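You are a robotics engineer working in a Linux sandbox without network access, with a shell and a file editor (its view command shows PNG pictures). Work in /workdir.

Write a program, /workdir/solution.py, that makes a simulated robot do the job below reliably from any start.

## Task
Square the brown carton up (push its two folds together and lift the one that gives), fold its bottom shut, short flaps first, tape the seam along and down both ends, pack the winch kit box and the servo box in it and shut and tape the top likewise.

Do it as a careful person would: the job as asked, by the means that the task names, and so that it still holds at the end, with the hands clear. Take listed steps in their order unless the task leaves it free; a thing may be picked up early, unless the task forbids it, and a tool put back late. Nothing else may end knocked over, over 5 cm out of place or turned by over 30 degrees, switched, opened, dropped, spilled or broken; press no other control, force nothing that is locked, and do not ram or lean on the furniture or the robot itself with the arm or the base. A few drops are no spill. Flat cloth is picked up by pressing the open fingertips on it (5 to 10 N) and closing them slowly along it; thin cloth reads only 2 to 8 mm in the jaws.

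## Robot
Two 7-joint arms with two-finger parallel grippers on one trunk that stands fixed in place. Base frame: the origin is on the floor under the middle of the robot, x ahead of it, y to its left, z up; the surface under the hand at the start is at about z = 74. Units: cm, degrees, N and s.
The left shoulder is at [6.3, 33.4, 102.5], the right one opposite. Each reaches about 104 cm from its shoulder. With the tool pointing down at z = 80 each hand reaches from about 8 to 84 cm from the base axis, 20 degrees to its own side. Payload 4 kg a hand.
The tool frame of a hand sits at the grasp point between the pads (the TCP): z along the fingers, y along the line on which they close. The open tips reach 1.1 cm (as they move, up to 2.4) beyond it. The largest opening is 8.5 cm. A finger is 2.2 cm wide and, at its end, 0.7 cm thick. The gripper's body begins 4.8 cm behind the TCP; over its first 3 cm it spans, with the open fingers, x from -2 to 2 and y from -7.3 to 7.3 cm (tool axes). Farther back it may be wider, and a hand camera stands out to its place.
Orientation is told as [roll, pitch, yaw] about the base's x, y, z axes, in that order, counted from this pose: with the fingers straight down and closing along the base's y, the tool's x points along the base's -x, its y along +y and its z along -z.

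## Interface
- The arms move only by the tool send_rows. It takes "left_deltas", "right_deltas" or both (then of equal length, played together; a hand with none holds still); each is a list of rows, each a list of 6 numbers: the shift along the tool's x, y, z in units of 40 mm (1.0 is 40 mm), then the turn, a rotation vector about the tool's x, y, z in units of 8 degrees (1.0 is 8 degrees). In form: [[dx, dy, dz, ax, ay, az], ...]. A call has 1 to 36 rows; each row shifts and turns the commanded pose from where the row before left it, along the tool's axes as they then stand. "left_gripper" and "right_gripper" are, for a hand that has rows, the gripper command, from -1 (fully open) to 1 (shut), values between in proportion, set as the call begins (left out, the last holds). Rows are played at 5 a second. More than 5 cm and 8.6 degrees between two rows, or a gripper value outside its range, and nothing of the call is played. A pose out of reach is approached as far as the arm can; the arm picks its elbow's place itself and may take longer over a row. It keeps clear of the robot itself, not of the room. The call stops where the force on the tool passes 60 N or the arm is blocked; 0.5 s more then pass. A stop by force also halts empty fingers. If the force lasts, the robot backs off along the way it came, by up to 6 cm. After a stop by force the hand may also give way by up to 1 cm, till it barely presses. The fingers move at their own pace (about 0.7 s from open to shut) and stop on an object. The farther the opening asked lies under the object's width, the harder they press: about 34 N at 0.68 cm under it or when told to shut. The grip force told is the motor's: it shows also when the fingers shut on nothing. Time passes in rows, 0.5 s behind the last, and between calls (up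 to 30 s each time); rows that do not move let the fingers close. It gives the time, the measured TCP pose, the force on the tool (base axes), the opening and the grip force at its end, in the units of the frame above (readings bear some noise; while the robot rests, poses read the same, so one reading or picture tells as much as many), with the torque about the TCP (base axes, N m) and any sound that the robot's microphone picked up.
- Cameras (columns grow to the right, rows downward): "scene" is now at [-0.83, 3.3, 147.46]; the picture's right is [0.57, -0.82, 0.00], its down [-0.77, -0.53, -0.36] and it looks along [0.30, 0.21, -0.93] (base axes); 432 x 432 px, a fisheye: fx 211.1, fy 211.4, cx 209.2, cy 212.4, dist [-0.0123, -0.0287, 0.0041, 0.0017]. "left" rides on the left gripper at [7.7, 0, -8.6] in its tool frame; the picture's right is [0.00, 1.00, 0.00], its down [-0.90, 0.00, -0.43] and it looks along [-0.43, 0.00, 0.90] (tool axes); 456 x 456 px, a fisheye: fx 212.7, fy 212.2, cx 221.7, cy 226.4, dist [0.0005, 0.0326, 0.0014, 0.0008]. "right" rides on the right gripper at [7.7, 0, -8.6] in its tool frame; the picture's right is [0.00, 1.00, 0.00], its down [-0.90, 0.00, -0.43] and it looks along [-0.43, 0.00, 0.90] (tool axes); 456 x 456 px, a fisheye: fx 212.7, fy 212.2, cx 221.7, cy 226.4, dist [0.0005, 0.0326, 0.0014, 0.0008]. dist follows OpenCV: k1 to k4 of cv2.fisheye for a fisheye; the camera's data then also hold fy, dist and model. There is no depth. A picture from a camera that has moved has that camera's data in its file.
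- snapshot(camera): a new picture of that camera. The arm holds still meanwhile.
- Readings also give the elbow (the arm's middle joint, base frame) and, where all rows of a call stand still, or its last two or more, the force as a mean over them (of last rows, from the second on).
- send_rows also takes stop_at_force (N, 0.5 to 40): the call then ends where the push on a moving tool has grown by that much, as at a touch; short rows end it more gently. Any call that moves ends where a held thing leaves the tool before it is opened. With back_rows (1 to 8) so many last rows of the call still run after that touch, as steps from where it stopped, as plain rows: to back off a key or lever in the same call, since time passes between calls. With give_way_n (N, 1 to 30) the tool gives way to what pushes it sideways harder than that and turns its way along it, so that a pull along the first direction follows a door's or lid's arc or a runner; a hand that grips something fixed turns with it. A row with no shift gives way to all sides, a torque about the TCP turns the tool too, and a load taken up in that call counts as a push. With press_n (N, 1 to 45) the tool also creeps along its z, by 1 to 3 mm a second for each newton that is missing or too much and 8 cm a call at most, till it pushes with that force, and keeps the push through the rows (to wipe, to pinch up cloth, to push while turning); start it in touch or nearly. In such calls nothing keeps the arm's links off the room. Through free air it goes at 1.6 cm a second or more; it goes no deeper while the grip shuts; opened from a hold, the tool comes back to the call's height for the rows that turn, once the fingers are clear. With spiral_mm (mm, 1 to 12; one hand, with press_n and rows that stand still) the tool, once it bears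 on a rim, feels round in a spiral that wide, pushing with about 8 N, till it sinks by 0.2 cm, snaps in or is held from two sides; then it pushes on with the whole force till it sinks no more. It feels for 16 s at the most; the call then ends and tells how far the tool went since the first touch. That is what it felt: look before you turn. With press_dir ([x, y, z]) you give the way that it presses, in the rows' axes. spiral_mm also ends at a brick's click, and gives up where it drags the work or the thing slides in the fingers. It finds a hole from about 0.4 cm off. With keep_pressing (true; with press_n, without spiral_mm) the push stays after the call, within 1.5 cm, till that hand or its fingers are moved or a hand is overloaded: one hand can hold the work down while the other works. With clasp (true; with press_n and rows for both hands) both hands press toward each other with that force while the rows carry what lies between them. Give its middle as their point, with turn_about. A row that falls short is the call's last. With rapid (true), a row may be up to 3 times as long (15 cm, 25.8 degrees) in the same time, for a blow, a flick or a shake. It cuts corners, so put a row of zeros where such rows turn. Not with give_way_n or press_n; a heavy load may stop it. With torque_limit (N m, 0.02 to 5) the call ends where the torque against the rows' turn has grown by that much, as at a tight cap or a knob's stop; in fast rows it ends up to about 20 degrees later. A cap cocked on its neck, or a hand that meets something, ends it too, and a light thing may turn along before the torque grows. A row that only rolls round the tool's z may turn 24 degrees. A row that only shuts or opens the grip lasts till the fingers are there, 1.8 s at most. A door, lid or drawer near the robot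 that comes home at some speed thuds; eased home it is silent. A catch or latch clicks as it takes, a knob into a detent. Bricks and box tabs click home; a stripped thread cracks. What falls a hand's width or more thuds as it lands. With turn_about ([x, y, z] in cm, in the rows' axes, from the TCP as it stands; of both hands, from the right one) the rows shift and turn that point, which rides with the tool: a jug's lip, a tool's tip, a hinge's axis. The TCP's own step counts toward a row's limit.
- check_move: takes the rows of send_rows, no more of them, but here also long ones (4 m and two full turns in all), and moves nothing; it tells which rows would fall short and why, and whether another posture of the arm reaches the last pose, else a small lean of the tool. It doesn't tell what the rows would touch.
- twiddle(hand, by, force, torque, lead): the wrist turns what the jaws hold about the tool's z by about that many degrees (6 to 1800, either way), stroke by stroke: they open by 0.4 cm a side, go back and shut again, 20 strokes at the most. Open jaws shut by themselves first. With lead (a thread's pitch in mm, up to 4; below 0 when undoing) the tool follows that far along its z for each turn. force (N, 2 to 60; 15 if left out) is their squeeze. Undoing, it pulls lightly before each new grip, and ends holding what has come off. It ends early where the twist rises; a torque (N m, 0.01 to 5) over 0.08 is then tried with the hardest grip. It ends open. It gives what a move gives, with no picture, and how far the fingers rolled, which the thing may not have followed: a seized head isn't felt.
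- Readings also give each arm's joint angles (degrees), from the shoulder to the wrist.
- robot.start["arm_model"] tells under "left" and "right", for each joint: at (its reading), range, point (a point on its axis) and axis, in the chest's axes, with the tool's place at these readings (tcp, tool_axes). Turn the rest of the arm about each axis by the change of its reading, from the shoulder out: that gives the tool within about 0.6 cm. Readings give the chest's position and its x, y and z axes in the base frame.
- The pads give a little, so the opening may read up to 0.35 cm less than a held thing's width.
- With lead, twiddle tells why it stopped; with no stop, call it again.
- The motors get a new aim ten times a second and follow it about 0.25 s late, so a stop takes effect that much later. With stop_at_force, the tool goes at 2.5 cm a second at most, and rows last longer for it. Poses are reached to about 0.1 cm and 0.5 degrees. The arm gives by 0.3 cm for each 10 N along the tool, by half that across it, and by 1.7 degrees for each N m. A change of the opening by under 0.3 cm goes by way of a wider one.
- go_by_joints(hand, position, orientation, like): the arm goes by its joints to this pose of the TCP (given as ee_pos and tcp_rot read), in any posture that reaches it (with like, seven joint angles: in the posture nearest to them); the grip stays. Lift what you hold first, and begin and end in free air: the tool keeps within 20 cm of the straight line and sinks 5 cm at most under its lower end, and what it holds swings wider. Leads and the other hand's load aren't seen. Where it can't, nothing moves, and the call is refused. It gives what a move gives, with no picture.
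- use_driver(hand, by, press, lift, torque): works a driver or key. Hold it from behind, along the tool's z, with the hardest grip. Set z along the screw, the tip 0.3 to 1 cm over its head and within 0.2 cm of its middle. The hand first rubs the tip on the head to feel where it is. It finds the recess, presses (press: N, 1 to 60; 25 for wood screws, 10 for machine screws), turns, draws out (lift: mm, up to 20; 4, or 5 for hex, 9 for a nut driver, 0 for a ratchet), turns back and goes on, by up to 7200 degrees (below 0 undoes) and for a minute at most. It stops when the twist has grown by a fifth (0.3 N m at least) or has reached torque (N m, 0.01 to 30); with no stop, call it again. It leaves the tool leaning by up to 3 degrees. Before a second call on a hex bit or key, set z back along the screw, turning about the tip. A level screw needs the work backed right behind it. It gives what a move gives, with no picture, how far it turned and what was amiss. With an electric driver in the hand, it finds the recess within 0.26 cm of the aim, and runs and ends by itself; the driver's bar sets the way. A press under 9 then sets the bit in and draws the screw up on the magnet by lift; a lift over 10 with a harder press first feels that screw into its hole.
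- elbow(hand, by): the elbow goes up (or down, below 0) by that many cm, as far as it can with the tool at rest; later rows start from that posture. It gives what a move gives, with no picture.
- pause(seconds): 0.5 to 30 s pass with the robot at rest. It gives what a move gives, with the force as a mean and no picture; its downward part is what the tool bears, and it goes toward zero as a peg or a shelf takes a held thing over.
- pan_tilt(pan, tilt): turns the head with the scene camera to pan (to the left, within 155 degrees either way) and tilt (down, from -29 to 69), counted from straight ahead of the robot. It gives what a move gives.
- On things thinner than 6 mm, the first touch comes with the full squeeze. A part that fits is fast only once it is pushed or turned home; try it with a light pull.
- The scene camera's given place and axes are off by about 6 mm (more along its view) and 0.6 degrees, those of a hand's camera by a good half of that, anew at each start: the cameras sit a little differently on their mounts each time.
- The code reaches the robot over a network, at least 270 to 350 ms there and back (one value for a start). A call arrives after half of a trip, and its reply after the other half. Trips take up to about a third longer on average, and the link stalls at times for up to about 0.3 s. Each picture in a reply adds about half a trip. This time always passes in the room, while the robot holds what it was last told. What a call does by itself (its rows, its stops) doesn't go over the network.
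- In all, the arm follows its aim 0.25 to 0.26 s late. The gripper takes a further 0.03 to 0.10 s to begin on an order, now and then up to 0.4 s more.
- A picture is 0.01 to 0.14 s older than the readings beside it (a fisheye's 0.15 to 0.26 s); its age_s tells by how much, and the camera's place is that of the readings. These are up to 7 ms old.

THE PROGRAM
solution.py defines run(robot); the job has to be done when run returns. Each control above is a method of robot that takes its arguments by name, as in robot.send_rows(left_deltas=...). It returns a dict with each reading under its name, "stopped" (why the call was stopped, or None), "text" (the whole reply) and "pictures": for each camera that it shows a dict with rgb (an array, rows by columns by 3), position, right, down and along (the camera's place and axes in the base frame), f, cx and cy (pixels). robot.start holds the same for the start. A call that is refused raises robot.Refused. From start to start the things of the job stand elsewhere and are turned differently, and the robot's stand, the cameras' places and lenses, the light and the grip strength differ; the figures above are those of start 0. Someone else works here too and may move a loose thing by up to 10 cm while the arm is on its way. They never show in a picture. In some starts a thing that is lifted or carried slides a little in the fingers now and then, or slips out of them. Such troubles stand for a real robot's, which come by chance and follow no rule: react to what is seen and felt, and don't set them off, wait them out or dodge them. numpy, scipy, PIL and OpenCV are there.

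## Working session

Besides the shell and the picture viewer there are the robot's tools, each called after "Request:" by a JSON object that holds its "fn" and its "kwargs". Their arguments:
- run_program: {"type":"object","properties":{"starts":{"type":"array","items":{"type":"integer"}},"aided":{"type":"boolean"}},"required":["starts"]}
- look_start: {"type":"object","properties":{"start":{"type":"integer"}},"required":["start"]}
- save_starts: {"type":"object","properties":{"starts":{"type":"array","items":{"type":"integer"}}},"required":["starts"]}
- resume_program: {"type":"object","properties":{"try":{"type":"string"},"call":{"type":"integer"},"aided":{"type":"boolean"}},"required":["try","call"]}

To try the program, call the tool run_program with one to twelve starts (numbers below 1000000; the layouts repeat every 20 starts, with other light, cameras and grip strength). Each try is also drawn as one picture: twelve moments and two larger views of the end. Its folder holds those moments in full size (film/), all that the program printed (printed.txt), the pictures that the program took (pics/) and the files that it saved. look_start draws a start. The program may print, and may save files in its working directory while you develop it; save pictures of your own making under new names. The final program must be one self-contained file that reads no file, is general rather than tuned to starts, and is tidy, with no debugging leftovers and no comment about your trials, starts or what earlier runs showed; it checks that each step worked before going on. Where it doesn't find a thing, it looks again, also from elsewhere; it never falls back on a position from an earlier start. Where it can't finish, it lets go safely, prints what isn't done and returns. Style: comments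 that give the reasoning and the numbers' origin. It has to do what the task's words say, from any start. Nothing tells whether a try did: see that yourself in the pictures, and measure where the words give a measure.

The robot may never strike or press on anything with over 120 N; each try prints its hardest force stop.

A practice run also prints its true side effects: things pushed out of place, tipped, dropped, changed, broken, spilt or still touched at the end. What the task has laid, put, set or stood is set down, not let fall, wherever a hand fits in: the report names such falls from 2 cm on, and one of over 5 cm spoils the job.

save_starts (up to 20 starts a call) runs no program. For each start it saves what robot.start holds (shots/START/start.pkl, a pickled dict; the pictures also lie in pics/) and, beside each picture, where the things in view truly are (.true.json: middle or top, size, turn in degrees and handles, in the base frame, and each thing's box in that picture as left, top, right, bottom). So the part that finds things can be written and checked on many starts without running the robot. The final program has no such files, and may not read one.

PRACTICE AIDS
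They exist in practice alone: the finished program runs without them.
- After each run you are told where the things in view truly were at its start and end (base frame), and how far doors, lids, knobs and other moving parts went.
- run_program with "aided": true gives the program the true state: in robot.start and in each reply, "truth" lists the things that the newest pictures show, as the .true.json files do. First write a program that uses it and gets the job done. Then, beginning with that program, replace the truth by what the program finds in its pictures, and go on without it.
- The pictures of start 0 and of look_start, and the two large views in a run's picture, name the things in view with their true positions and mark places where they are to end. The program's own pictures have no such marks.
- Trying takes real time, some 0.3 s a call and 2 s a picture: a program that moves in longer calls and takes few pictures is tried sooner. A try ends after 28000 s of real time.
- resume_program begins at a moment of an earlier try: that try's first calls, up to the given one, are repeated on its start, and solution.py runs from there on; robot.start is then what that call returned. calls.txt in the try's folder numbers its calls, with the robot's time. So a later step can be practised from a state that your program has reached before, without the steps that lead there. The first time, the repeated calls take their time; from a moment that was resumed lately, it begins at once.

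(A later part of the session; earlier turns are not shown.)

```bash
cd /workdir && cat src/p0_head.py src/p1_arm.py src/p2_hands.py
```

```text
"""Erect a flat carton, tape its bottom, pack two boxes in it and tape its top.

Units are cm, degrees and N; places are in the robot's base frame.
"""
import itertools
import math
from collections import namedtuple

import cv2
import numpy as np
from scipy.optimize import minimize
from scipy.spatial.transform import Rotation

X, Y, Z = np.eye(3)
LEFT, RIGHT = BOTH = ("left", "right")
SIDE = {LEFT: 1.0, RIGHT: -1.0}
TABLE = 74.0

Pose = namedtuple("Pose", "p R")


class Trouble(Exception):
    """A step did not go as planned; the caller may clear the hands and try again."""


# ------------------------------------------------------------------ geometry

def vec(*parts):
    return np.array(parts, float)


def unit(v):
    return np.asarray(v, float) / np.linalg.norm(v)


def sin(deg):
    return math.sin(math.radians(deg))


def cos(deg):
    return math.cos(math.radians(deg))


def wrap(deg, period=360.0):
    return (deg + period / 2) % period - period / 2


def heading(deg):
    """The level direction that is turned by deg from straight ahead."""
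    return vec(cos(deg), sin(deg), 0)


def at_height(p, z):
    return vec(p[0], p[1], z)


def rot(axis, deg):
    x, y, z = axis
    c, s = cos(deg), sin(deg)
    k = 1 - c
    return np.array([[c + x * x * k, x * y * k - z * s, x * z * k + y * s],
                     [y * x * k + z * s, c + y * y * k, y * z * k - x * s],
                     [z * x * k - y * s, z * y * k + x * s, c + z * z * k]])


def turn_of(R):
    """Rotation vector of R, in degrees."""
    v = vec(R[2, 1] - R[1, 2], R[0, 2] - R[2, 0], R[1, 0] - R[0, 1]) / 2
    s, c = np.linalg.norm(v), (np.trace(R) - 1) / 2
    if s < 1e-4:
        return np.degrees(v) if c > 0 else Rotation.from_matrix(R).as_rotvec(degrees=True)
    return v / s * math.degrees(math.atan2(s, c))


def frame(z, x):
    """Tool axes with the fingers along z and the camera's side as near to x as can be."""
    z = unit(z)
    x = unit(x - z * (x @ z))
    return np.column_stack([x, np.cross(z, x), z])


def leaning(inward, deg):
    """Tool axes with the fingers pointing down and by deg inward, the camera outside."""
    return frame(inward * sin(deg) - Z * cos(deg), -inward * cos(deg) - Z * sin(deg))


def shifted(pose, by):
    return Pose(pose.p + by, pose.R)


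def between(a, b, step=4.0, turn=7.5, pivot=np.zeros(3)):
    """Poses from a (left out) to b; the point pivot (tool axes) goes in a straight line."""
    twist = turn_of(a.R.T @ b.R)
    angle = np.linalg.norm(twist)
    start, end = a.p + a.R @ pivot, b.p + b.R @ pivot
    way = np.linalg.norm(end - start) + math.radians(angle) * np.linalg.norm(pivot)
    count = max(1, math.ceil(way / step - 1e-6), math.ceil(angle / turn - 1e-6))
    poses = []
    for u in np.arange(1, count + 1) / count:
        R = a.R @ rot(twist / angle, angle * u) if angle > 1e-6 else b.R
        poses.append(Pose(start + (end - start) * u - R @ pivot, R))
    return poses


def through(*poses, **pace):
    return [pose for a, b in zip(poses, poses[1:]) for pose in between(a, b, **pace)]


# ---------------------------------------------------------------- kinematics

class Arm:
    """One arm's kinematics, used to choose a posture that lasts through a whole step."""

    def __init__(self, start, hand):
        model, chest = start["arm_model"][hand], np.array(start["chest position"])
        self.side = SIDE[hand]
        self.zero = np.array(model["at"])
        self.low, self.high = np.array(model["range"]).T
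        self.points = np.array(model["point"]) + chest
        self.axes = np.array([unit(axis) for axis in model["axis"]])
        tool_x, _, tool_z = np.array(model["tool_axes"])
        self.tool = Pose(np.array(model["tcp"]) + chest, frame(tool_z, tool_x))

    def forward(self, q):
        """The tool's pose, and a point and the direction of each joint's axis."""
        R, shift = np.eye(3), np.zeros(3)
        points, axes = np.empty((7, 3)), np.empty((7, 3))
        for i, angle in enumerate(q - self.zero):
            points[i], axes[i] = R @ self.points[i] + shift, R @ self.axes[i]
            R = R @ rot(self.axes[i], angle)
            shift = points[i] - R @ self.points[i]
        return Pose(R @ self.tool.p + shift, R @ self.tool.R), points, axes

    def solve(self, pose, q, rounds=12):
        """Least joint motion from q to the pose, which is how the robot follows rows.

        Gives the angles, the joint points and the Jacobian, or None if out of reach.
        """
        for _ in range(rounds):
            tool, points, axes = self.forward(q)
            # Lengths count in units of the hand's 30 cm, to weigh like angles.
            error = np.r_[(pose.p - tool.p) / 30, np.radians(turn_of(pose.R @ tool.R.T))]
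            J = np.vstack([np.cross(axes, tool.p - points).T / 30, axes.T])
            size = np.linalg.norm(error)
            if size < 3e-3:
                return q, points, J
            step = J.T @ np.linalg.solve(J @ J.T + 1e-3 * np.eye(6), error)
            q = q + np.degrees(step) * min(1.0, 0.5 / size)
        return None

    def margin(self, q):
        return min(np.min(q - self.low), np.min(self.high - q))

    def postures(self, pose):
        """Postures at the pose, with the elbow swung round step by step."""
        seeds = (vec(0, 35, swing, 90, 0, 70, 0) for swing in (0, -60, 60))
        first = next(filter(None, (self.solve(pose, q, 60) for q in seeds)), None)
        found = [first[0]] if first else []
        for way in (1, -1) if first else ():
            q, _, J = first
            idle = np.linalg.svd(J)[2][-1] * way
            for _ in range(22):
                result = self.solve(pose, q + 14 * idle)
                if not result or result[1][3, 2] < TABLE + 20:
                    break
                q, _, J = result
                new = np.linalg.svd(J)[2][-1]
                idle = new if new @ idle > 0 else -new
                found.append(q)
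        # Half turns of the joints on both sides of a hinge mirror that hinge's angle.
        found = [q if q[1] > 0 else q * [1, -1, 1, 1, 1, 1, 1] + [180, 0, 180, 0, 0, 0, 0]
                 for q in found]
        found = [q if q[5] > 0 else q * [1, 1, 1, 1, 1, -1, 1] + [0, 0, 0, 0, 180, 0, 180]
                 for q in found]
        return [q for q in map(wrap, found) if self.margin(q) > 1]

    def elbow_room(self, elbow):
        """The elbow stays up, clear of the head and of the other arm. The left one also stays
        within the robot's own width, for a wall may stand on that side. Scaled like degrees."""
        ahead, out, up = elbow * [1, self.side, 1]
        return min(1.5 * (up - 95), 1.5 * (out - 8), 2 * ahead + 10,
                   4 * (44 - out) if self.side > 0 else math.inf)

    def merit(self, q, path):
        """How well a posture lasts along a path; about the least joint margin in degrees."""
        worst = 25.0
        for pose in path:
            result = self.solve(pose, q)
            if not result:
                return -math.inf
            q, points, _ = result
            worst = min(worst, self.margin(q), self.elbow_room(points[3]))
        return worst

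    def plan(self, path, now, as_is):
        """The best merit and its posture at the path's start; None where rows do as well."""
        def worth(q):
            # On the way there all joints turn evenly, and the elbow bulges out.
            way = min(self.elbow_room(self.forward(step)[1][3]) for step in np.linspace(now, q, 7)[1:])
            return min(self.merit(q, path), 2 * way + 10) - 0.012 * np.abs(q - now).sum()
        best = max(self.postures(path[0]), key=worth, default=None)
        if best is None or worth(best) <= as_is + 2:
            return as_is, None
        return self.merit(best, path), best

# -------------------------------------------------------------------- motion

DOWN = np.diag([-1.0, 1.0, -1.0])     # tool axes at roll, pitch and yaw 0
OPEN, SHUT = 8.5, 0.0


def tip_length(gap):
    """How far the fingertips reach beyond the TCP; they swing back as they open."""
    return float(np.interp(gap, [0, 3, 5, 7, 8.5], [2.4, 2.3, 2.05, 1.6, 1.1]))


def putting(point, R, part):
    """The pose with axes R that puts a part of the hand (tool axes) at the point."""
    return Pose(point - R @ part, R)


class Hands:
    """Moves the hands along poses in the base frame and keeps the newest readings."""

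    def __init__(self, robot):
        self.robot = robot
        self.reading = robot.start
        self.arm = {hand: Arm(robot.start, hand) for hand in BOTH}
        self.aim = {hand: self.pose(hand) for hand in BOTH}
        self.loaded = set()           # hands that hold something
        self.heard = []

    def pose(self, hand):
        angles = self.reading[hand + "_tcp_rot"]
        return Pose(vec(*self.reading[hand + "_ee_pos"]),
                    Rotation.from_euler("xyz", angles, degrees=True).as_matrix() @ DOWN)

    def force(self, hand):
        return vec(*self.reading[hand + "_wrist_force"])

    def gap(self, hand):
        return self.reading[hand + "_finger_gap"]

    def joints(self, hand):
        return vec(*self.reading[hand + "_joint angles"])

    def call(self, name, keep=(), **arguments):
        """Calls the robot. Hands not named in keep take their next rows from where they are."""
        try:
            self.reading = getattr(self.robot, name)(**arguments)
        except self.robot.Refused as refusal:
            raise Trouble(f"{name} was refused: {refusal}") from None
        for hand in BOTH:
            if hand not in keep or self.reading["stopped"]:
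                self.aim[hand] = self.pose(hand)
        self.heard += [line for line in self.reading["text"].splitlines() if "heard" in line]
        return self.reading["stopped"]

    def rows(self, hand, path):
        poses = [self.aim[hand]] + path
        return [np.r_[a.R.T @ (b.p - a.p) / 4, turn_of(a.R.T @ b.R) / 8].tolist()
                for a, b in zip(poses, poses[1:])]

    def play(self, paths, gaps=None, **options):
        """Plays a path for one hand or both. Tells whether a wanted touch ended it."""
        count = max(map(len, paths.values()))
        paths = {hand: path + path[-1:] * (count - len(path)) for hand, path in paths.items()}
        feeling = "press_n" in options
        arguments = {hand + "_deltas": self.rows(hand, path[:36]) for hand, path in paths.items()}
        for hand, gap in (gaps or {}).items():
            arguments[hand + "_gripper"] = 1 - 2 * gap / OPEN
        stopped = self.call("send_rows", keep=() if feeling else paths, **arguments, **options)
        if stopped and "left the tool" in stopped:
            if self.loaded & set(paths):
                raise Trouble("the load slipped out of the hand")
            # Empty fingers that come off a surface give the same stop: go on.
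            return self.play({hand: self.rest_of(hand, path) for hand, path in paths.items()},
                             gaps, **options)
        if stopped:
            if "stop_at_force" in options:
                return True
            raise Trouble(stopped)
        for hand, path in paths.items() if not feeling else ():
            self.aim[hand] = path[:36][-1]
            miss = np.linalg.norm(self.pose(hand).p - self.aim[hand].p)
            # Unloaded, the hand is where it aims, so the sum of the rows cannot drift.
            if miss > 2.5 or hand not in self.loaded and np.linalg.norm(self.force(hand)) < 2.5:
                self.aim[hand] = self.pose(hand)
            if miss > 2.5:
                raise Trouble(f"the {hand} hand fell {miss:.0f} cm short")
        if count > 36:
            return self.play({hand: path[36:] for hand, path in paths.items()}, **options)
        return False

    def follow(self, paths, **options):
        """Makes the steps of these paths from wherever pressing has taken each hand."""
        for first in range(0, len(next(iter(paths.values()))) - 1, 36):
            self.aim.update({hand: path[first] for hand, path in paths.items()})
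            self.play({hand: path[first + 1:first + 37] for hand, path in paths.items()}, **options)

    def rest_of(self, hand, path):
        here = self.aim[hand]
        nearest = np.argmin([np.linalg.norm(pose.p - here.p) for pose in path])
        return between(here, path[nearest]) + path[nearest + 1:]

    def move(self, goals, gaps=None, step=4.0, turn=7.5, **options):
        """Moves each hand straight to its goal, or through its list of goals."""
        paths = {hand: through(self.aim[hand], *(goal if isinstance(goal, list) else [goal]),
                               step=step, turn=turn) for hand, goal in goals.items()}
        return self.play(paths, gaps, **options)

    def shift(self, shifts, **options):
        return self.move({hand: shifted(self.aim[hand], by) for hand, by in shifts.items()},
                         **options)

    def jaws(self, gaps):
        self.play({hand: [self.aim[hand]] for hand in gaps}, gaps)

    def press(self, hand, path, direction, force, **options):
        """Follows the path while pushing along direction (base axes) with that force."""
        self.play({hand: path}, press_n=force,
                  press_dir=(self.aim[hand].R.T @ direction).tolist(), **options)

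    def lasting(self, hand, poses):
        """How well the present posture lasts through these poses, and the best posture for them."""
        arm, now = self.arm[hand], self.joints(hand)
        path = poses[:1] + through(*poses, step=9, turn=18)
        as_is = arm.merit(now, between(self.aim[hand], poses[0], 9, 18) + path)
        # 12 degrees of margin cover what the robot's own choice of elbow adds.
        return (as_is, None) if as_is >= 12 else arm.plan(path, now, as_is)

    def reach(self, plans, gaps=None):
        """Takes each hand to the first of its poses, in a posture that lasts through the rest.

        Rows are preferred: they go straight, while a move by the joints swings out.
        """
        for hand, poses in plans.items():
            merit, posture = self.lasting(hand, poses)
            if merit == -math.inf:
                raise Trouble(f"the {hand} hand cannot reach {np.round(poses[0].p)}")
            if posture is not None:
                angles = Rotation.from_matrix(poses[0].R @ DOWN).as_euler("xyz", degrees=True)
                stopped = self.call("go_by_joints", hand=hand, position=poses[0].p.tolist(),
                                    orientation=angles.tolist(), like=posture.tolist())
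                if stopped:
                    raise Trouble(stopped)
        self.move({hand: poses[0] for hand, poses in plans.items()}, gaps)

    def picture(self, camera):
        return self.robot.snapshot(camera=camera)["pictures"][camera]
```

```bash
cd /workdir && cat src/p3_things.py src/p4_vision.py
```

```text
# ---------------------------------------------------------------- the things

# Colour classes of a pixel. HIDDEN is the robot itself or outside the picture.
HIDDEN, PLAIN, BRIGHT, SHADE, DARK, BROWN, RED, GREEN, BLUE, TEAL = range(10)


def evidence(votes):
    """What a pixel of each class says for a part being there; -1 unless votes names it."""
    table = np.full(10, -1.0, np.float32)
    for colour, vote in {HIDDEN: 0, **votes}.items():
        table[colour] = vote
    return table


def block(x, y, z):
    """The six faces of a block that spans these three ranges."""
    corners = np.array(list(itertools.product(x, y, z)), float)
    return list(corners[[[0, 1, 3, 2], [4, 5, 7, 6], [0, 1, 5, 4],
                         [2, 3, 7, 6], [0, 2, 6, 4], [1, 3, 7, 5]]])


class Place(namedtuple("Place", "x y yaw")):
    """Where a thing stands on the table, and the heading of its own x axis."""

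    @property
    def along(self):
        return heading(self.yaw)

    @property
    def across(self):
        return heading(self.yaw + 90)

    def point(self, along=0.0, across=0.0, up=0.0):
        return vec(self.x, self.y, TABLE + up) + self.along * along + self.across * across

    def turned_near(self, yaw):
        """The same place for a thing that looks alike after half a turn."""
        return self._replace(yaw=yaw + wrap(self.yaw - yaw, 180))

    def distance(self, other):
        return math.hypot(self.x - other.x, self.y - other.y)


# parts: (evidence, faces) pairs; a later part covers an earlier one. The faces are in the
# thing's own axes, with z from the table up. patch: the height and the width of its
# colour's patch, where a search sets out from. period: the turn that leaves it alike.
Shape = namedtuple("Shape", "name parts colour patch period glossy")

# The carton, measured between the middles of its 0.35 cm card.
LENGTH, WIDTH, DEPTH, FLAP, CARD = 22.3, 15.35, 10.1, 7.5, 0.35
CARD_EVIDENCE = evidence({BROWN: 1, DARK: 0, BRIGHT: -0.6, RED: 0, GREEN: 0, BLUE: 0})
TUBE = DEPTH / 2 + FLAP               # half its length with the flaps straight out


def carton_shape(faces, height):
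    return Shape("carton", [(CARD_EVIDENCE, faces)], BROWN, (height, 20), 180, False)


def flat_carton():
    """Its x axis runs from fold to fold."""
    half = (LENGTH + WIDTH) / 2 - CARD
    return carton_shape(block((-half, half), (-TUBE, TUBE), (0, 0.9)), 0.9)


def lying_carton(corner=90.0):
    """A tube on a long wall, x across that wall; corner is its inner angle at the +x edge."""
    lean = vec(-cos(corner), 0, sin(corner)) * WIDTH
    low = [vec(s * LENGTH / 2, 0, CARD / 2) for s in (1, -1)]
    ring = [low[0], low[0] + lean, low[1] + lean, low[1]]
    return carton_shape([np.array([a - Y * TUBE, a + Y * TUBE, b + Y * TUBE, b - Y * TUBE])
                         for a, b in zip(ring, ring[1:] + ring[:1])], WIDTH / 2)


def rim_height(on_flaps):
    """Height over the table of the top of a standing carton's walls."""
    return DEPTH + (FLAP if on_flaps else CARD)


def standing_carton(on_flaps, short=0.0, long=0.0):
    """x along the seam; the upper flaps are folded inward by short and long degrees."""
    rim, faces = rim_height(on_flaps), []
    for out, half, side, fold in ((X, LENGTH / 2, Y * WIDTH / 2, short),
                                  (Y, WIDTH / 2, X * LENGTH / 2, long)):
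        for sign in (1, -1):
            foot = sign * out * (half + CARD / 2)
            hinge = foot + Z * rim
            tip = hinge + FLAP * (Z * cos(fold) - sign * out * sin(fold))
            faces += [np.array([a - side, a + side, b + side, b - side])
                      for a, b in ((foot, hinge), (hinge, tip))]
    return carton_shape(faces, rim / 2 + 2)


def box_shape(name, colour, length, width, height):
    """A coloured box; a white strip takes up a third of its top. Its gloss may glare."""
    body = block((-length / 2, length / 2), (-width / 2, width / 2), (0, height))
    strip = block((-length / 2, length / 2), (-width / 2, -width / 6), (height, height))[-1:]
    return Shape(name, [(evidence({colour: 1, DARK: 0.5, SHADE: 0, BRIGHT: -0.1, TEAL: 0}), body),
                        (evidence({BRIGHT: 0.5, PLAIN: -0.1, SHADE: -0.5}), strip)],
                 colour, (0.7 * height, width), 360, True)


Box = namedtuple("Box", "length width height shape")
WINCH = Box(12.0, 5.5, 4.4, box_shape("winch kit box", GREEN, 12.0, 5.5, 4.4))
SERVO = Box(7.5, 5.0, 3.6, box_shape("servo box", BLUE, 7.5, 5.0, 3.6))

# The tape gun, lying on its side: x from the handle to the roller, measured from its middle.
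HUB = vec(3.65, 0.9, 5.5)
GUN = Shape("tape gun",
            [(evidence({RED: 1, DARK: 0, BRIGHT: -0.5, BROWN: -0.5}),
              block((-15.35, -2.6), (-2.8, -0.6), (1.4, 4.4))),
             (evidence({RED: 1, DARK: 0, BRIGHT: -0.3}),
              [np.array([HUB + 3.8 * heading(a) for a in range(0, 360, 20)])])],
            RED, (4.5, 16), 360, False)


# -------------------------------------------------------------------- vision

def colour_classes(rgb, table):
    """Classes by hue, saturation and brightness, all relative to the table's own colour."""
    hue, saturation, value = cv2.split(cv2.cvtColor(rgb / table.astype(np.float32),
                                                    cv2.COLOR_RGB2HSV))
    classes = np.select([value < 0.42, value < 0.72, value < 1.13], [DARK, SHADE, PLAIN], BRIGHT)
    burnt = rgb[..., :2].min(axis=2) > 250
    classes[burnt] = BRIGHT
    # The table's saturation stays under 0.1. Card has 0.42, so its edge lies at half of
    # that, but it pales where the picture is burnt out. In the dark, noise looks like colour.
    floor = np.where(value < 0.42, 0.3, 0.14) + (value < 0.14)
    card = np.where(burnt, 0.09, floor + 0.07)
    for colour, low, high, least in ((RED, -25, 17, floor), (BROWN, 17, 68, card),
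                                     (GREEN, 68, 162, floor), (TEAL, 162, 192, floor),
                                     (BLUE, 192, 270, floor)):
        classes[(saturation > least) & ((hue - low) % 360 < high - low)] = colour
    return classes.astype(np.uint8)


class View:
    """A fisheye picture, with the robot's own parts masked out."""

    def __init__(self, camera, picture, balls):
        self.camera, self.rgb = camera, picture["rgb"]
        self.position = vec(*picture["position"])
        self.axes = np.array([picture[name] for name in ("right", "down", "along")], float)
        self.focal, self.centre = vec(picture["f"], picture["fy"]), vec(picture["cx"], picture["cy"])
        self.bend = np.r_[picture["dist"][::-1], 1.0]
        self.table = None
        self.clear = np.zeros(self.rgb.shape[:2], np.uint8)
        middle = self.rgb.shape[0] // 2
        cv2.circle(self.clear, (middle, middle), int(1.03 * middle), 1, -1)
        if camera != "scene":
            self.clear[self.own_fingers()] = 0
        for centre, radius in balls:
            way = centre - self.position
            distance = np.linalg.norm(way)
            if distance > 2.5 * radius and way @ self.axes[2] > 0.2 * distance:
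                size = 1.15 * self.focal[0] * math.asin(radius / distance)
                cv2.circle(self.clear, tuple(map(int, self.project(centre))), int(size), 0, -1)

    def own_fingers(self):
        """The black fingers: the dark, colourless patch that rises from the lower edge."""
        smooth = cv2.blur(self.rgb, (3, 3)).astype(int)
        height, width = smooth.shape[:2]
        base = smooth[-40:-10, width // 2 - 60:width // 2 + 60].max(axis=2)
        dark = (smooth.max(axis=2) < 35 + 2.2 * np.median(base)) & (np.ptp(smooth, axis=2) < 20)
        dark[:height // 2] = False
        _, labels = cv2.connectedComponents(dark.astype(np.uint8))
        fingers = dark & (labels == labels[-25, width // 2])
        return cv2.dilate(fingers.astype(np.uint8), np.ones((7, 7), np.uint8)) > 0

    def project(self, points):
        local = (points - self.position) @ self.axes.T
        off = np.hypot(local[..., 0], local[..., 1]) + 1e-9
        angle = np.arctan2(off, local[..., 2])
        angle = angle * np.where(angle < 1.3, np.polyval(self.bend, angle ** 2), 2)
        return self.centre + self.focal * local[..., :2] * (angle / off)[..., None]

    def sample(self, points):
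        """Colours at a grid of points in the room, and which of them are in clear view."""
        pixels = self.project(points).astype(np.float32)
        return (cv2.remap(self.rgb, pixels, None, cv2.INTER_LINEAR),
                cv2.remap(self.clear, pixels, None, cv2.INTER_NEAREST) > 0)

    def classes(self, points):
        rgb, clear = self.sample(points)
        return colour_classes(rgb, self.table) * clear

    def table_colour(self):
        """The usual colour of what is bright and nearly grey in the middle of the table."""
        rgb, clear = self.sample(level_grid((36, 66), (-55, 35), TABLE, 1.0))
        rgb = rgb[clear].astype(float)
        grey = rgb[(rgb.max(axis=1) > 80) & (np.ptp(rgb, axis=1) < 0.22 * rgb.max(axis=1))]
        return np.median(grey, axis=0) if len(grey) > 100 else vec(190, 190, 190)


def level_grid(xs, ys, z, step):
    x, y = np.meshgrid(np.arange(*xs, step), np.arange(*ys, step), indexing="ij")
    return np.dstack([x, y, np.full(x.shape, z)])


class Window:
    """The part of a view around a thing, redrawn as a pinhole picture so edges are straight."""

    SIZE = 280

    def __init__(self, view, shape, place):
        corners = np.vstack([face for _, faces in shape.parts for face in faces])
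        middle = place.point(up=corners[:, 2].max() / 2)
        radius = np.linalg.norm(corners - Z * corners[:, 2].max() / 2, axis=1).max() + 6
        self.view, self.distance = view, np.linalg.norm(middle - view.position)
        self.axes = frame(middle - view.position, view.axes[0]).T
        half = math.tan(min(math.asin(min(radius / self.distance, 1)), 1.0))
        self.focal = self.SIZE / 2 / half
        steps = (np.arange(self.SIZE) - self.SIZE / 2) / self.focal
        rays = np.dstack([*np.meshgrid(steps, steps), np.ones((self.SIZE, self.SIZE))])
        self.classes = view.classes(view.position + rays @ self.axes)
        # A blur of 0.25 cm lets views that disagree a little settle on their mean.
        blur = 0.25 * self.focal / self.distance
        self.votes = [cv2.GaussianBlur(votes[self.classes], (0, 0), blur)
                      for votes, _ in shape.parts]
        self.cell = (self.distance / self.focal) ** 2

    def trust(self, shape):
        """A mounting error grows with the distance; gloss glares when seen from straight above."""
        slant = math.degrees(math.acos(-self.axes[2, 2]))
        glare = np.interp(slant, [20, 33], [0.03, 1]) if shape.glossy else 1
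        return glare * (0.4 if self.view.table.min() > 250 else 1) / (self.distance + 15) ** 2

    def outline(self, shape, pose):
        """Which part of the shape each pixel would show; 0 for none."""
        image = np.zeros((self.SIZE, self.SIZE), np.uint8)
        R, shift = self.axes @ pose.R, self.axes @ (pose.p - self.view.position)
        for number, (_, faces) in enumerate(shape.parts, 1):
            local = np.array(faces) @ R.T + shift
            pixels = self.SIZE / 2 + self.focal * local[..., :2] / np.maximum(local[..., 2:], 1)
            for face in np.rint(16 * pixels).astype(np.int32):
                cv2.fillConvexPoly(image, face, number, cv2.LINE_8, 4)
        return image

    def score(self, shape, pose):
        """The evidence inside the outline, in square cm."""
        image = self.outline(shape, pose)
        return self.cell * sum(float(np.vdot(votes, (image == number).astype(np.float32)))
                               for number, votes in enumerate(self.votes, 1))

    def seen(self, shape, pose):
        """The area of the outline that is in clear view."""
        return self.cell * np.count_nonzero(self.outline(shape, pose) * self.classes)


def standing_at(place):
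    return Pose(place.point(), rot(Z, place.yaw))


def climb(score, start, steps, fineness):
    """The values near start with the best score."""
    start, steps = vec(*start), vec(*steps)
    simplex = np.vstack([np.zeros(len(start)), np.eye(len(start))])
    best = minimize(lambda u: -score(start + u * steps), simplex[0], method="Nelder-Mead",
                    options={"initial_simplex": simplex, "xatol": fineness, "fatol": math.inf})
    return start + best.x * steps


def mounting_error(view, tool):
    """How far a hand's camera sits from its given place, in tool axes.

    The outline of the open fingertips is known (2.2 by 0.7 cm; their rounded end shows 0.9
    beyond the TCP), so the error is the shift that lays this outline on the edge from black to bright.
    """
    corners = np.array([[1.1, 4.95, 0.1], [1.1, 4.95, 0.9], [1.1, 4.25, 0.9],
                        [-1.1, 4.25, 0.9], [-1.1, 4.25, -1.8]])
    sides = np.array([np.linspace(a, b, 8)[1:-1] for a, b in zip(corners, corners[1:])])
    sides = np.vstack([sides, (sides * [1, -1, 1])[:, ::-1]])
    light = cv2.GaussianBlur(view.rgb.max(axis=2).astype(np.float32), (0, 0), 1.2)

    def contrast(error):
        pixels = view.project((sides - error) @ tool.R.T + tool.p)
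        out = (pixels[:, -1:] - pixels[:, :1])[..., ::-1] * [-1, 1]
        out *= 2 / np.linalg.norm(out, axis=-1, keepdims=True)
        outside, inside = (cv2.remap(light, spots.astype(np.float32), None, cv2.INTER_LINEAR)
                           for spots in (pixels + out, pixels - out))
        return np.mean(outside - inside)

    coarse = max(itertools.product(np.arange(-0.9, 1, 0.2), repeat=3), key=contrast)
    return climb(contrast, coarse, (0.1, 0.1, 0.1), 0.1)


class Sight:
    """Fits the outlines of known shapes to a few views of one moment."""

    def __init__(self, views):
        self.views = views

    def windows(self, shape, place):
        windows = [Window(view, shape, place) for view in self.views]
        return [(window, window.trust(shape)) for window in windows]

    @staticmethod
    def score(windows, shape, place):
        pose = standing_at(place)
        return sum(weight * window.score(shape, pose) for window, weight in windows)

    def fit(self, shape, guess, turns=(0,)):
        """The place near the guess, and the share of the outline that agrees (up to 1)."""
        def score(place):
            return self.score(windows, shape, Place(*place))

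        windows = self.windows(shape, guess)
        starts = [guess._replace(yaw=guess.yaw + turn) for turn in turns]
        place = Place(*max((climb(score, start, (2.5, 2.5, 12), 0.1) for start in starts), key=score))
        if place.distance(guess) > 2:
            windows = self.windows(shape, place)
        place = Place(*climb(score, place, (0.6, 0.6, 2), 0.03))
        seen = sum(weight * window.seen(shape, standing_at(place)) for window, weight in windows)
        return place, score(place) / max(seen, 1e-9)

    def search(self, shape):
        """Fits the shape, turned every way, at the largest patch of its colour on the table."""
        height, size = shape.patch
        grid = level_grid((16, 84), (-84, 48), TABLE + height, 0.5)
        votes = 0.0
        for view in self.views:
            classes = view.classes(grid)
            near = 1 / (np.linalg.norm(grid - view.position, axis=2) + 40) ** 2
            votes += near * np.select([classes == shape.colour, classes == HIDDEN], [1, 0], -0.2)
        density = cv2.GaussianBlur(votes, (0, 0), 0.7 * size)
        x, y, _ = grid[np.unravel_index(density.argmax(), density.shape)]
        return self.fit(shape, Place(x, y, 0.0), range(0, shape.period, 30))

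    def best_angle(self, shape_at, place, angles):
        """Of a family of shapes, the angle that fits best at this place."""
        windows = self.windows(shape_at(angles[0]), place)
        return max(angles, key=lambda angle: self.score(windows, shape_at(angle), place))

    def table_edge(self):
        """How far ahead the table begins: the floor before it is much darker than its top."""
        view = self.views[0]
        grid = level_grid((8, 48), (-30, 10), TABLE, 0.5)
        rgb, clear = view.sample(grid)
        lit = ((rgb / view.table).max(axis=2) > 0.7) & clear
        share = lit.sum(axis=1) / np.maximum(clear.sum(axis=1), 1)
        return grid[np.flatnonzero(share < 0.5).max(initial=0), 0, 0]


def robot_balls(hands, camera):
    """Balls that cover the arms, save the camera's own hand."""
    balls = []
    for hand in BOTH:
        tool, points, _ = hands.arm[hand].forward(hands.joints(hand))
        chain = [points[1], points[3], points[5], tool.p - 12 * tool.R[:, 2]]
        if hand == camera:
            chain.pop()
        else:
            spread = 1 + hands.gap(hand) / 2
            balls += [(tool.p + tool.R @ offset, radius) for offset, radius in (
                (vec(7.7, 0, -9.5), 3.5), (vec(0, 3.5, -6), 4), (vec(0, -3.5, -6), 4),
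                (vec(0, spread, -1.5), 2.6), (vec(0, -spread, -1.5), 2.6),
                (vec(0, spread - 0.5, 1), 1.8), (vec(0, 0.5 - spread, 1), 1.8))]
        balls += [(a + (b - a) * u, 5.3) for a, b in zip(chain, chain[1:])
                  for u in np.linspace(0, 1, 10)]
    return balls


class Eyes:
    """The three cameras, each with the correction of its mounting and its colour cast."""

    CAMERAS = ("scene",) + BOTH

    def __init__(self, hands):
        self.hands = hands
        self.error = {hand: mounting_error(View(hand, hands.reading["pictures"][hand], []),
                                           hands.pose(hand)) for hand in BOTH}
        self.error["scene"] = np.zeros(3)
        self.table = {}

    def view(self, camera):
        view = View(camera, self.hands.picture(camera), robot_balls(self.hands, camera))
        axes = self.hands.pose(camera).R if camera in BOTH else np.eye(3)
        view.position += axes @ self.error[camera]
        if camera not in self.table:
            self.table[camera] = view.table_colour()
        view.table = self.table[camera]
        return view

    def look(self, *cameras):
        return Sight([self.view(camera) for camera in cameras or self.CAMERAS])

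    def align_scene(self, sight, shape, place):
        """The scene camera is the less exact one: shift it till it agrees with the hands'."""
        scene, *others = sight.views
        (near, good), (far, fair) = (Sight(views).fit(shape, place) for views in (others, [scene]))
        if min(good, fair) > 0.6 and near.distance(far) < 3:
            self.error["scene"] += near.point() - far.point()
            scene.position += near.point() - far.point()
```

```bash
cd /workdir && cat src/p5_moves.py src/hook.py src/x_job.py; cat rs.py lg.py bd.sh
```

```text
# ------------------------------------------------- poses at the carton and gun

TIP = vec(0, 0, 2.4)                  # the end of the shut fingers, in tool axes
TIP_EDGE = vec(-1.1, 0, 2.4)          # its edge on the side away from the camera
FOLD = 18.5                           # from the flat carton's middle to a fold
SEAM_YAW = 12.0                       # the gun's handle then passes inside the right shoulder


def outward(place, hand, walls):
    """The way from the carton's middle to this hand's one of its long or short walls."""
    way = place.across if walls == "long" else place.along
    return way if way[1] * SIDE[hand] > 0 else -way


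def flap_pose(hinge, inward, angle, radius, lean, clear=0.0):
    """Shut fingertips on the outside of a flap that is folded inward by angle."""
    along, out = Z * cos(angle) + inward * sin(angle), Z * sin(angle) - inward * cos(angle)
    R = leaning(inward, lean)
    return putting(hinge + along * radius + out * (CARD / 2 + clear + 1.1 * abs(R[:, 0] @ out)),
                   R, TIP)


class Opening:
    """Both hands' poses while the flat tube opens and its short walls rise by an angle.

    way runs from the fold that gives to the backed one. The backing finger draws the tube
    9 cm along as it opens, so that its middle stays where it is.
    """

    GAP, LEAN = 4.5, 25.0

    def __init__(self, fold, way):
        self.fold, self.way = fold, way

    def foot(self, angle):
        return self.fold - self.way * np.interp(angle, [20, 110], [0, 9])

    def backing(self, angle):
        """Leaning by 5 degrees, the finger touches the lower layer only and leaves the upper one
        free to rise; later it leans out of the overhanging wall's way."""
        lean = np.interp(angle, [70, 110], [5, 40])
        out = np.interp(angle, [45, 90, 115], [0, 0.35, 1])
        up = np.interp(angle, [0, 30], [-0.04, 0.1]) + 2.2 * sin(lean)
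        return putting(self.foot(angle) + self.way * out + Z * up, leaning(-self.way, lean), TIP_EDGE)

    def lifting(self, angle):
        """Half-open fingers astride the rising fold: the outer one pushes the short wall and the
        inner one bears on the top wall, so the fold cannot slip out from between them."""
        way = self.way
        crease = (self.foot(angle) - 22 * way + Z * CARD / 2
                  + WIDTH * (Z * sin(angle) - way * cos(angle)))
        below, slope = self.GAP * sin(self.LEAN) - CARD / 2, max(angle, 90 - self.LEAN)
        pad_end = crease - Z * below + way * (below * cos(slope) - CARD / 2) / sin(slope)
        # Short of square, a push on the top wall would lock the tube; beyond, it opens it.
        play = np.interp(angle, [85, 112], [0.5, -0.15])
        R = frame(way * sin(self.LEAN) - Z * cos(self.LEAN), X - way * way[0])
        outer = -np.sign(R[:, 1] @ way) * self.GAP / 2
        return putting(pad_end + play * Z, R, vec(0, outer, tip_length(self.GAP)))


CLASP_GAP = 5.0                       # wide enough for the two tips to steady the carton


def clasp_pose(middle, axis, hand, half, roll, sway):
    """Half-open fingertips on a wall; the camera is rolled about axis from straight up.

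    Both tips stay on the wall however the hand slants about its y. It slants so that the wrist
    rises over what lies on the table, and sways forward, away from its own shoulder.
    """
    out = axis * SIDE[hand]
    R = rot(axis, roll) @ frame(-out, Z)
    slant = np.clip((35 * Z + sway * np.cross(axis, Z)) @ R[:, 0], -36, 36)
    return putting(middle + out * (half + 1.1 * abs(sin(slant))), R @ rot(Y, -slant),
                   Z * tip_length(CLASP_GAP))


# The gun is held at the head of its handle, near its centre of weight, with the hand leaning
# 17 degrees so that the camera clears the roll. All in the gun's own axes.
GRASP = vec(-4.8, -1.7, 3.6)
GRIP = DOWN @ rot(Y, 17) @ rot(Z, 180)
ROLLER, ROLLER_RADIUS = vec(14.1, -5.05, 2.9), 1.2
HANDLE = 2.2


def gun_pose(roller, axes):
    """The hand's pose that puts the gun's roller at this point, the gun's axes as given."""
    return Pose(roller - axes @ (ROLLER - GRASP), axes @ GRIP)


class Seam:
    """Poses of the upright gun over a shut carton; s runs along the seam, away from the robot."""

    def __init__(self, place, top):
        self.along, self.across, self.middle = place.along, place.across, place.point(up=top)

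    def pose(self, s, up, slope):
        """The roller at s and up from the top; the gun points down by slope degrees."""
        axes = rot(self.across, slope) @ np.column_stack([self.along, Z, -self.across])
        return gun_pose(self.middle + self.along * s + Z * up, axes)

    def roller(self, pose):
        way = pose.p + pose.R @ GRIP.T @ (ROLLER - GRASP) - self.middle
        return way @ self.along, way[2]


def carry_poses(gun, seam):
    """From the grasp to the gun hanging upright over the seam.

    Pointing down, the wrist runs out of travel high up, unless it is drawn in as it rises.
    Laid over from the right, the handle passes in front of the trunk.
    """
    grasp = Pose(gun.point(*GRASP), rot(Z, gun.yaw) @ GRIP)
    high = at_height(seam.middle, TABLE + 32)
    return [grasp, shifted(grasp, 8 * Z), Pose(vec(36, grasp.p[1] + 3, TABLE + 28), grasp.R),
            gun_pose(high + vec(8.5, -14, 0), rot(Z, -25)),
            seam.pose(4, high[2] - seam.middle[2], 90)]


def outline(place, half_along, half_across):
    return np.array([place.point(a * half_along, b * half_across)[:2]
                     for a, b in ((1, 1), (1, -1), (-1, -1), (-1, 1))], np.float32)


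def glide(start, goal, count):
    """Places from start to goal, both included."""
    return [Place(*place) for place in np.linspace(start, goal, count)]


# ======================= DEV HOOK =======================
import pickle, time as _time, traceback, base64
np.set_printoptions(precision=2, suppress=True, linewidth=200)
def log(*a): print(*a, file=open('log.txt', 'a'))
class Spy:
    def __init__(s, r, n0=0):
        s._r = r; s.start = r.start; s.Refused = r.Refused; s.n = n0; s.last = r.start; s.tag = ''; s.truth = {}; s.seen = {}; s.verbose = True
        if 'arm_model' not in s.start: s.start = dict(s.start); s.start.update(ARM0)
    def __getattr__(s, name):
        f = getattr(s._r, name)
        def g(**k):
            try: r = f(**k)
            except s.Refused as e: log('REFUSED', name, e); raise
            s.n += 1
            if 'left_ee_pos' in r: s.last = r
            if name == 'snapshot':
                tr = r.get('truth'); tr = tr['things'] if isinstance(tr, dict) else tr
                T = {t['name']: t for t in tr or []}; s.truth.update(T); s.seen = T
                pic = r['pictures'][k['camera']]
                if k['camera'] == 'scene': log(f'  #{s.n} look', truth_line({a: b for a, b in T.items() if a.startswith('brown')}))
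                pickle.dump(dict(pic=pic, truth=T, cam=k['camera'], tag=s.tag, reading={a: b for a, b in s.last.items() if a.startswith(('left_', 'right_', 'time'))}), open(f"v{s.n:03d}_{s.tag}_{k['camera']}.pkl", 'wb'))
            elif s.verbose:
                hs = [h for h in BOTH if h + '_deltas' in k or k.get('hand') == h]
                o = ' '.join(f'{a}={b}' for a, b in k.items() if a in ('press_n', 'stop_at_force', 'clasp', 'keep_pressing'))
                t = f"  #{s.n} {r.get('time_s', 0):.0f}s {name[:4]}{len(k.get(hs[0] + '_deltas', [])) if hs else ''} {o}"
                for h in hs:
                    t += f" {h[0].upper()}{np.round(r[h + '_ee_pos'], 1).tolist()} F{r[h + '_wrist_force']} g{r[h + '_finger_gap']} q{np.round(r[h + '_joint angles']).astype(int).tolist()}".replace(', ', ',')
                ex = [l for l in r.get('text', '').split('\n') if l.strip() and not l.startswith(('left_', 'right_', 'time_s', 'chest', 'head', 'truth', 'left joints', 'right joints', 'stops so far'))]
                log(t, ('!! ' + ' | '.join(ex)[:230]) if ex else '')
            return r
        return g
def truth_line(T):
    s = ''
    for n, t in sorted(T.items()):
        if 'now' in t and n.startswith('brown') and abs(t['now']) > 2: s += n.replace('brown carton ', '').replace(' flap', '').replace('bottom', 'B').replace('top', 'T').replace(' wall', 'W').replace(' ', '') + f"={t['now']:.0f} "
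    for n in ('brown carton', 'red tape gun', 'winch kit box', 'servo box'):
        if n in T: t = T[n]; s += f"| {n[:3]} {t['centre']} y{t['yaw']:.0f} t{t['tilt']} "
    return s
ARM0={'arm_model': {'left': {'at': [0.3, 34.49, -42.75, 70.79, 22.79, 83.01, 139.45], 'range': [[-175.0, 175.0], [-126.0, 126.0], [-175.0, 175.0], [2.0, 145.0], [-175.0, 175.0], [-117.0, 117.0], [-175.0, 175.0]], 'point': [[6.0, 33.0, -12.84], [6.0, 33.54, 0.0], [17.92, 34.11, 17.34], [29.47, 33.58, 34.92], [44.84, 19.67, 32.64], [52.82, 12.83, 31.35], [52.81, 12.81, 14.6]], 'axis': [[0.0, 0.0, -1.0], [0.0053, 1.0, 0.0], [0.5663, -0.003, 0.8242], [0.5634, 0.7313, -0.3844], [0.7544, -0.645, -0.1215], [0.6498, 0.7601, 0.0], [0.0001, -0.0001, -1.0]], 'slides': [False, False, False, False, False, False, False], 'tcp': [52.81, 12.81, 0.4], 'tool_axes': [[-1.0, -0.0004, -0.0001], [-0.0004, 1.0, -0.0001], [0.0001, -0.0001, -1.0]]}, 'right': {'at': [-39.38, 32.76, -79.32, 84.62, 32.15, 88.76, 141.26], 'range': [[-175.0, 175.0], [-126.0, 126.0], [-175.0, 175.0], [2.0, 145.0], [-175.0, 175.0], [-117.0, 117.0], [-175.0, 175.0]], 'point': [[6.0, -33.0, -12.84], [5.66, -33.42, 0.0], [14.05, -41.13, 17.69], [22.52, -47.93, 35.72], [38.44, -34.46, 35.63], [46.69, -27.82, 35.41], [46.7, -27.8, 18.66]], 'axis': [[0.0, 0.0, 1.0], [0.6344, 0.773, 0.0], [-0.4182, 0.3433, -0.841], [-0.5212, 0.6675, 0.5317], [-0.7799, -0.6256, 0.0209], [-0.6257, 0.78, -0.0003], [-0.0008, -0.0002, 1.0]], 'slides': [False, False, False, False, False, False, False], 'tcp': [46.71, -27.8, 4.46], 'tool_axes': [[-1.0, 0.0, -0.0008], [0.0, 1.0, 0.0002], [0.0008, 0.0002, -1.0]]}}, 'chest position': [0.0, -0.01, 102.48]}
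import sys as _sys, types as _types
_m = _sys.modules['sol'] = _types.ModuleType('sol')
for _c in (Pose, Place, Shape, Box): _c.__module__ = 'sol'; setattr(_m, _c.__name__, _c)
STATE = None
FIRST, LAST = 0, 99
def run(robot):
    r = Spy(robot)
    job = Job.__new__(Job)
    if STATE:
        st = pickle.loads(base64.b64decode(STATE)); r.n = st['n']
        job.hands = Hands(r); job.eyes = Eyes.__new__(Eyes); job.eyes.hands = job.hands
        job.__dict__.update(st['job']); job.eyes.error, job.eyes.table = st['eyes']; job.hands.loaded = st['loaded']
    else: job.__init__(r)
    find = job.find
    def spy_find(shape, guess, least, sight=None):
        sight = sight or job.eyes.look(); t0 = _time.time()
        p, q = sight.fit(shape, guess) if guess else (None, 0)
        if q < least: log('  search', shape.name, round(q, 2)); p, q = sight.search(shape)
        log(f'  SEE#{r.n} {shape.name} {p.x:.2f},{p.y:.2f},{p.yaw:.1f} q{q:.2f} t{_time.time()-t0:.1f}  TRUE', truth_line(r.seen))
        if q < least: raise Trouble(f"the {shape.name} is not seen as it should be")
        return p.turned_near(guess.yaw) if guess and shape.period == 180 else p
    job.find = spy_find
    steps = job.steps()
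    for i, (name, step) in enumerate(steps):
        if not FIRST <= i <= LAST: continue
        r.tag = f's{i:02d}'
        pickle.dump(dict(n=r.n, job={k: v for k, v in job.__dict__.items() if k not in ('hands', 'eyes', 'find') and not callable(v)}, eyes=(job.eyes.error, job.eyes.table), loaded=job.hands.loaded), open(f'state{i:02d}.pkl', 'wb'))
        log(f'== {i} {name} call {r.n} t={r.last.get("time_s", 0):.0f}')
        try:
            job.attempt(step) if hasattr(job, 'attempt') else step()
        except Exception as e:
            log('FAILED', name, repr(e)); 
            if not isinstance(e, Trouble): log(traceback.format_exc())
            for c in Eyes.CAMERAS: job.hands.picture(c)
            log(truth_line(r.truth)); return
    log(f'== END t={r.last.get("time_s", 0):.0f}', truth_line(r.truth))
#!/usr/bin/env python3
"""rs.py [rundir step] [last]: builds solution.py (dev), resuming at a step"""
import sys,glob,base64,re,subprocess
a=sys.argv[1:]; x=open('/workdir/src/x_job.py').read()
if len(a)>=2:
    d=glob.glob(f'/workdir/runs/{a[0]}*')[0]; raw=open(f'{d}/state{int(a[1]):02d}.pkl','rb').read()
    x=x.replace('STATE = None',f'STATE = {base64.b64encode(raw)!r}').replace('FIRST, LAST = 0, 99',f'FIRST, LAST = {a[1]}, {a[2] if len(a)>2 else 99}')
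    print(d,[l for l in open(d+'/log.txt') if l.startswith(f'== {int(a[1])} ')])
elif a: x=x.replace('FIRST, LAST = 0, 99',f'FIRST, LAST = 0, {a[0]}')
open('/workdir/tmp/x_run.py','w').write(x); subprocess.run(['/workdir/bd.sh','tmp/x_run.py'])
#!/usr/bin/env python3
"""lg.py run[_start] [steps a-b] [-v]: log digest"""
import sys,glob,re
a=[x for x in sys.argv[1:] if x!='-v']; v='-v' in sys.argv
lo,hi=(map(int,(a[1].split('-')*2)[:2]) if len(a)>1 else (0,99))
for d in sorted(glob.glob(f'/workdir/runs/{a[0]}*')):
    if '_start' in a[0] and not d.endswith(a[0]): continue
    print('#####',d[14:]); st=0
    for l in open(d+'/log.txt'):
        l=l.rstrip(); m=re.match(r'== (\d+)',l)
        if m: st=int(m[1])
        if not(lo<=st<=hi) and not l.startswith('FAILED'): continue
        if l.startswith('  #'):
            if not v: continue
            l=re.sub(r'!! stopped: stopped in row (\d+) of (\d+)[^|]*?(grew|changed)[^|]*',r'!T\1/\2',l).replace('stop_at_force','saf').replace('press_n','pr')
        if 'SEE' in l:
            k=l.split()[1][:3]; head,t=l.split('TRUE'); parts=t.split('|')
            l=head+(parts[0] if k=='car' else '')+''.join(p for p in parts[1:] if p.strip().startswith({'car':'bro','tap':'red'}.get(k,k)))
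        print(l[:250])
#!/bin/bash
cd /workdir; cat src/p[0-9]*.py src/hook.py "$@" > solution.py && python3 -c "import ast;ast.parse(open('solution.py').read())"
```

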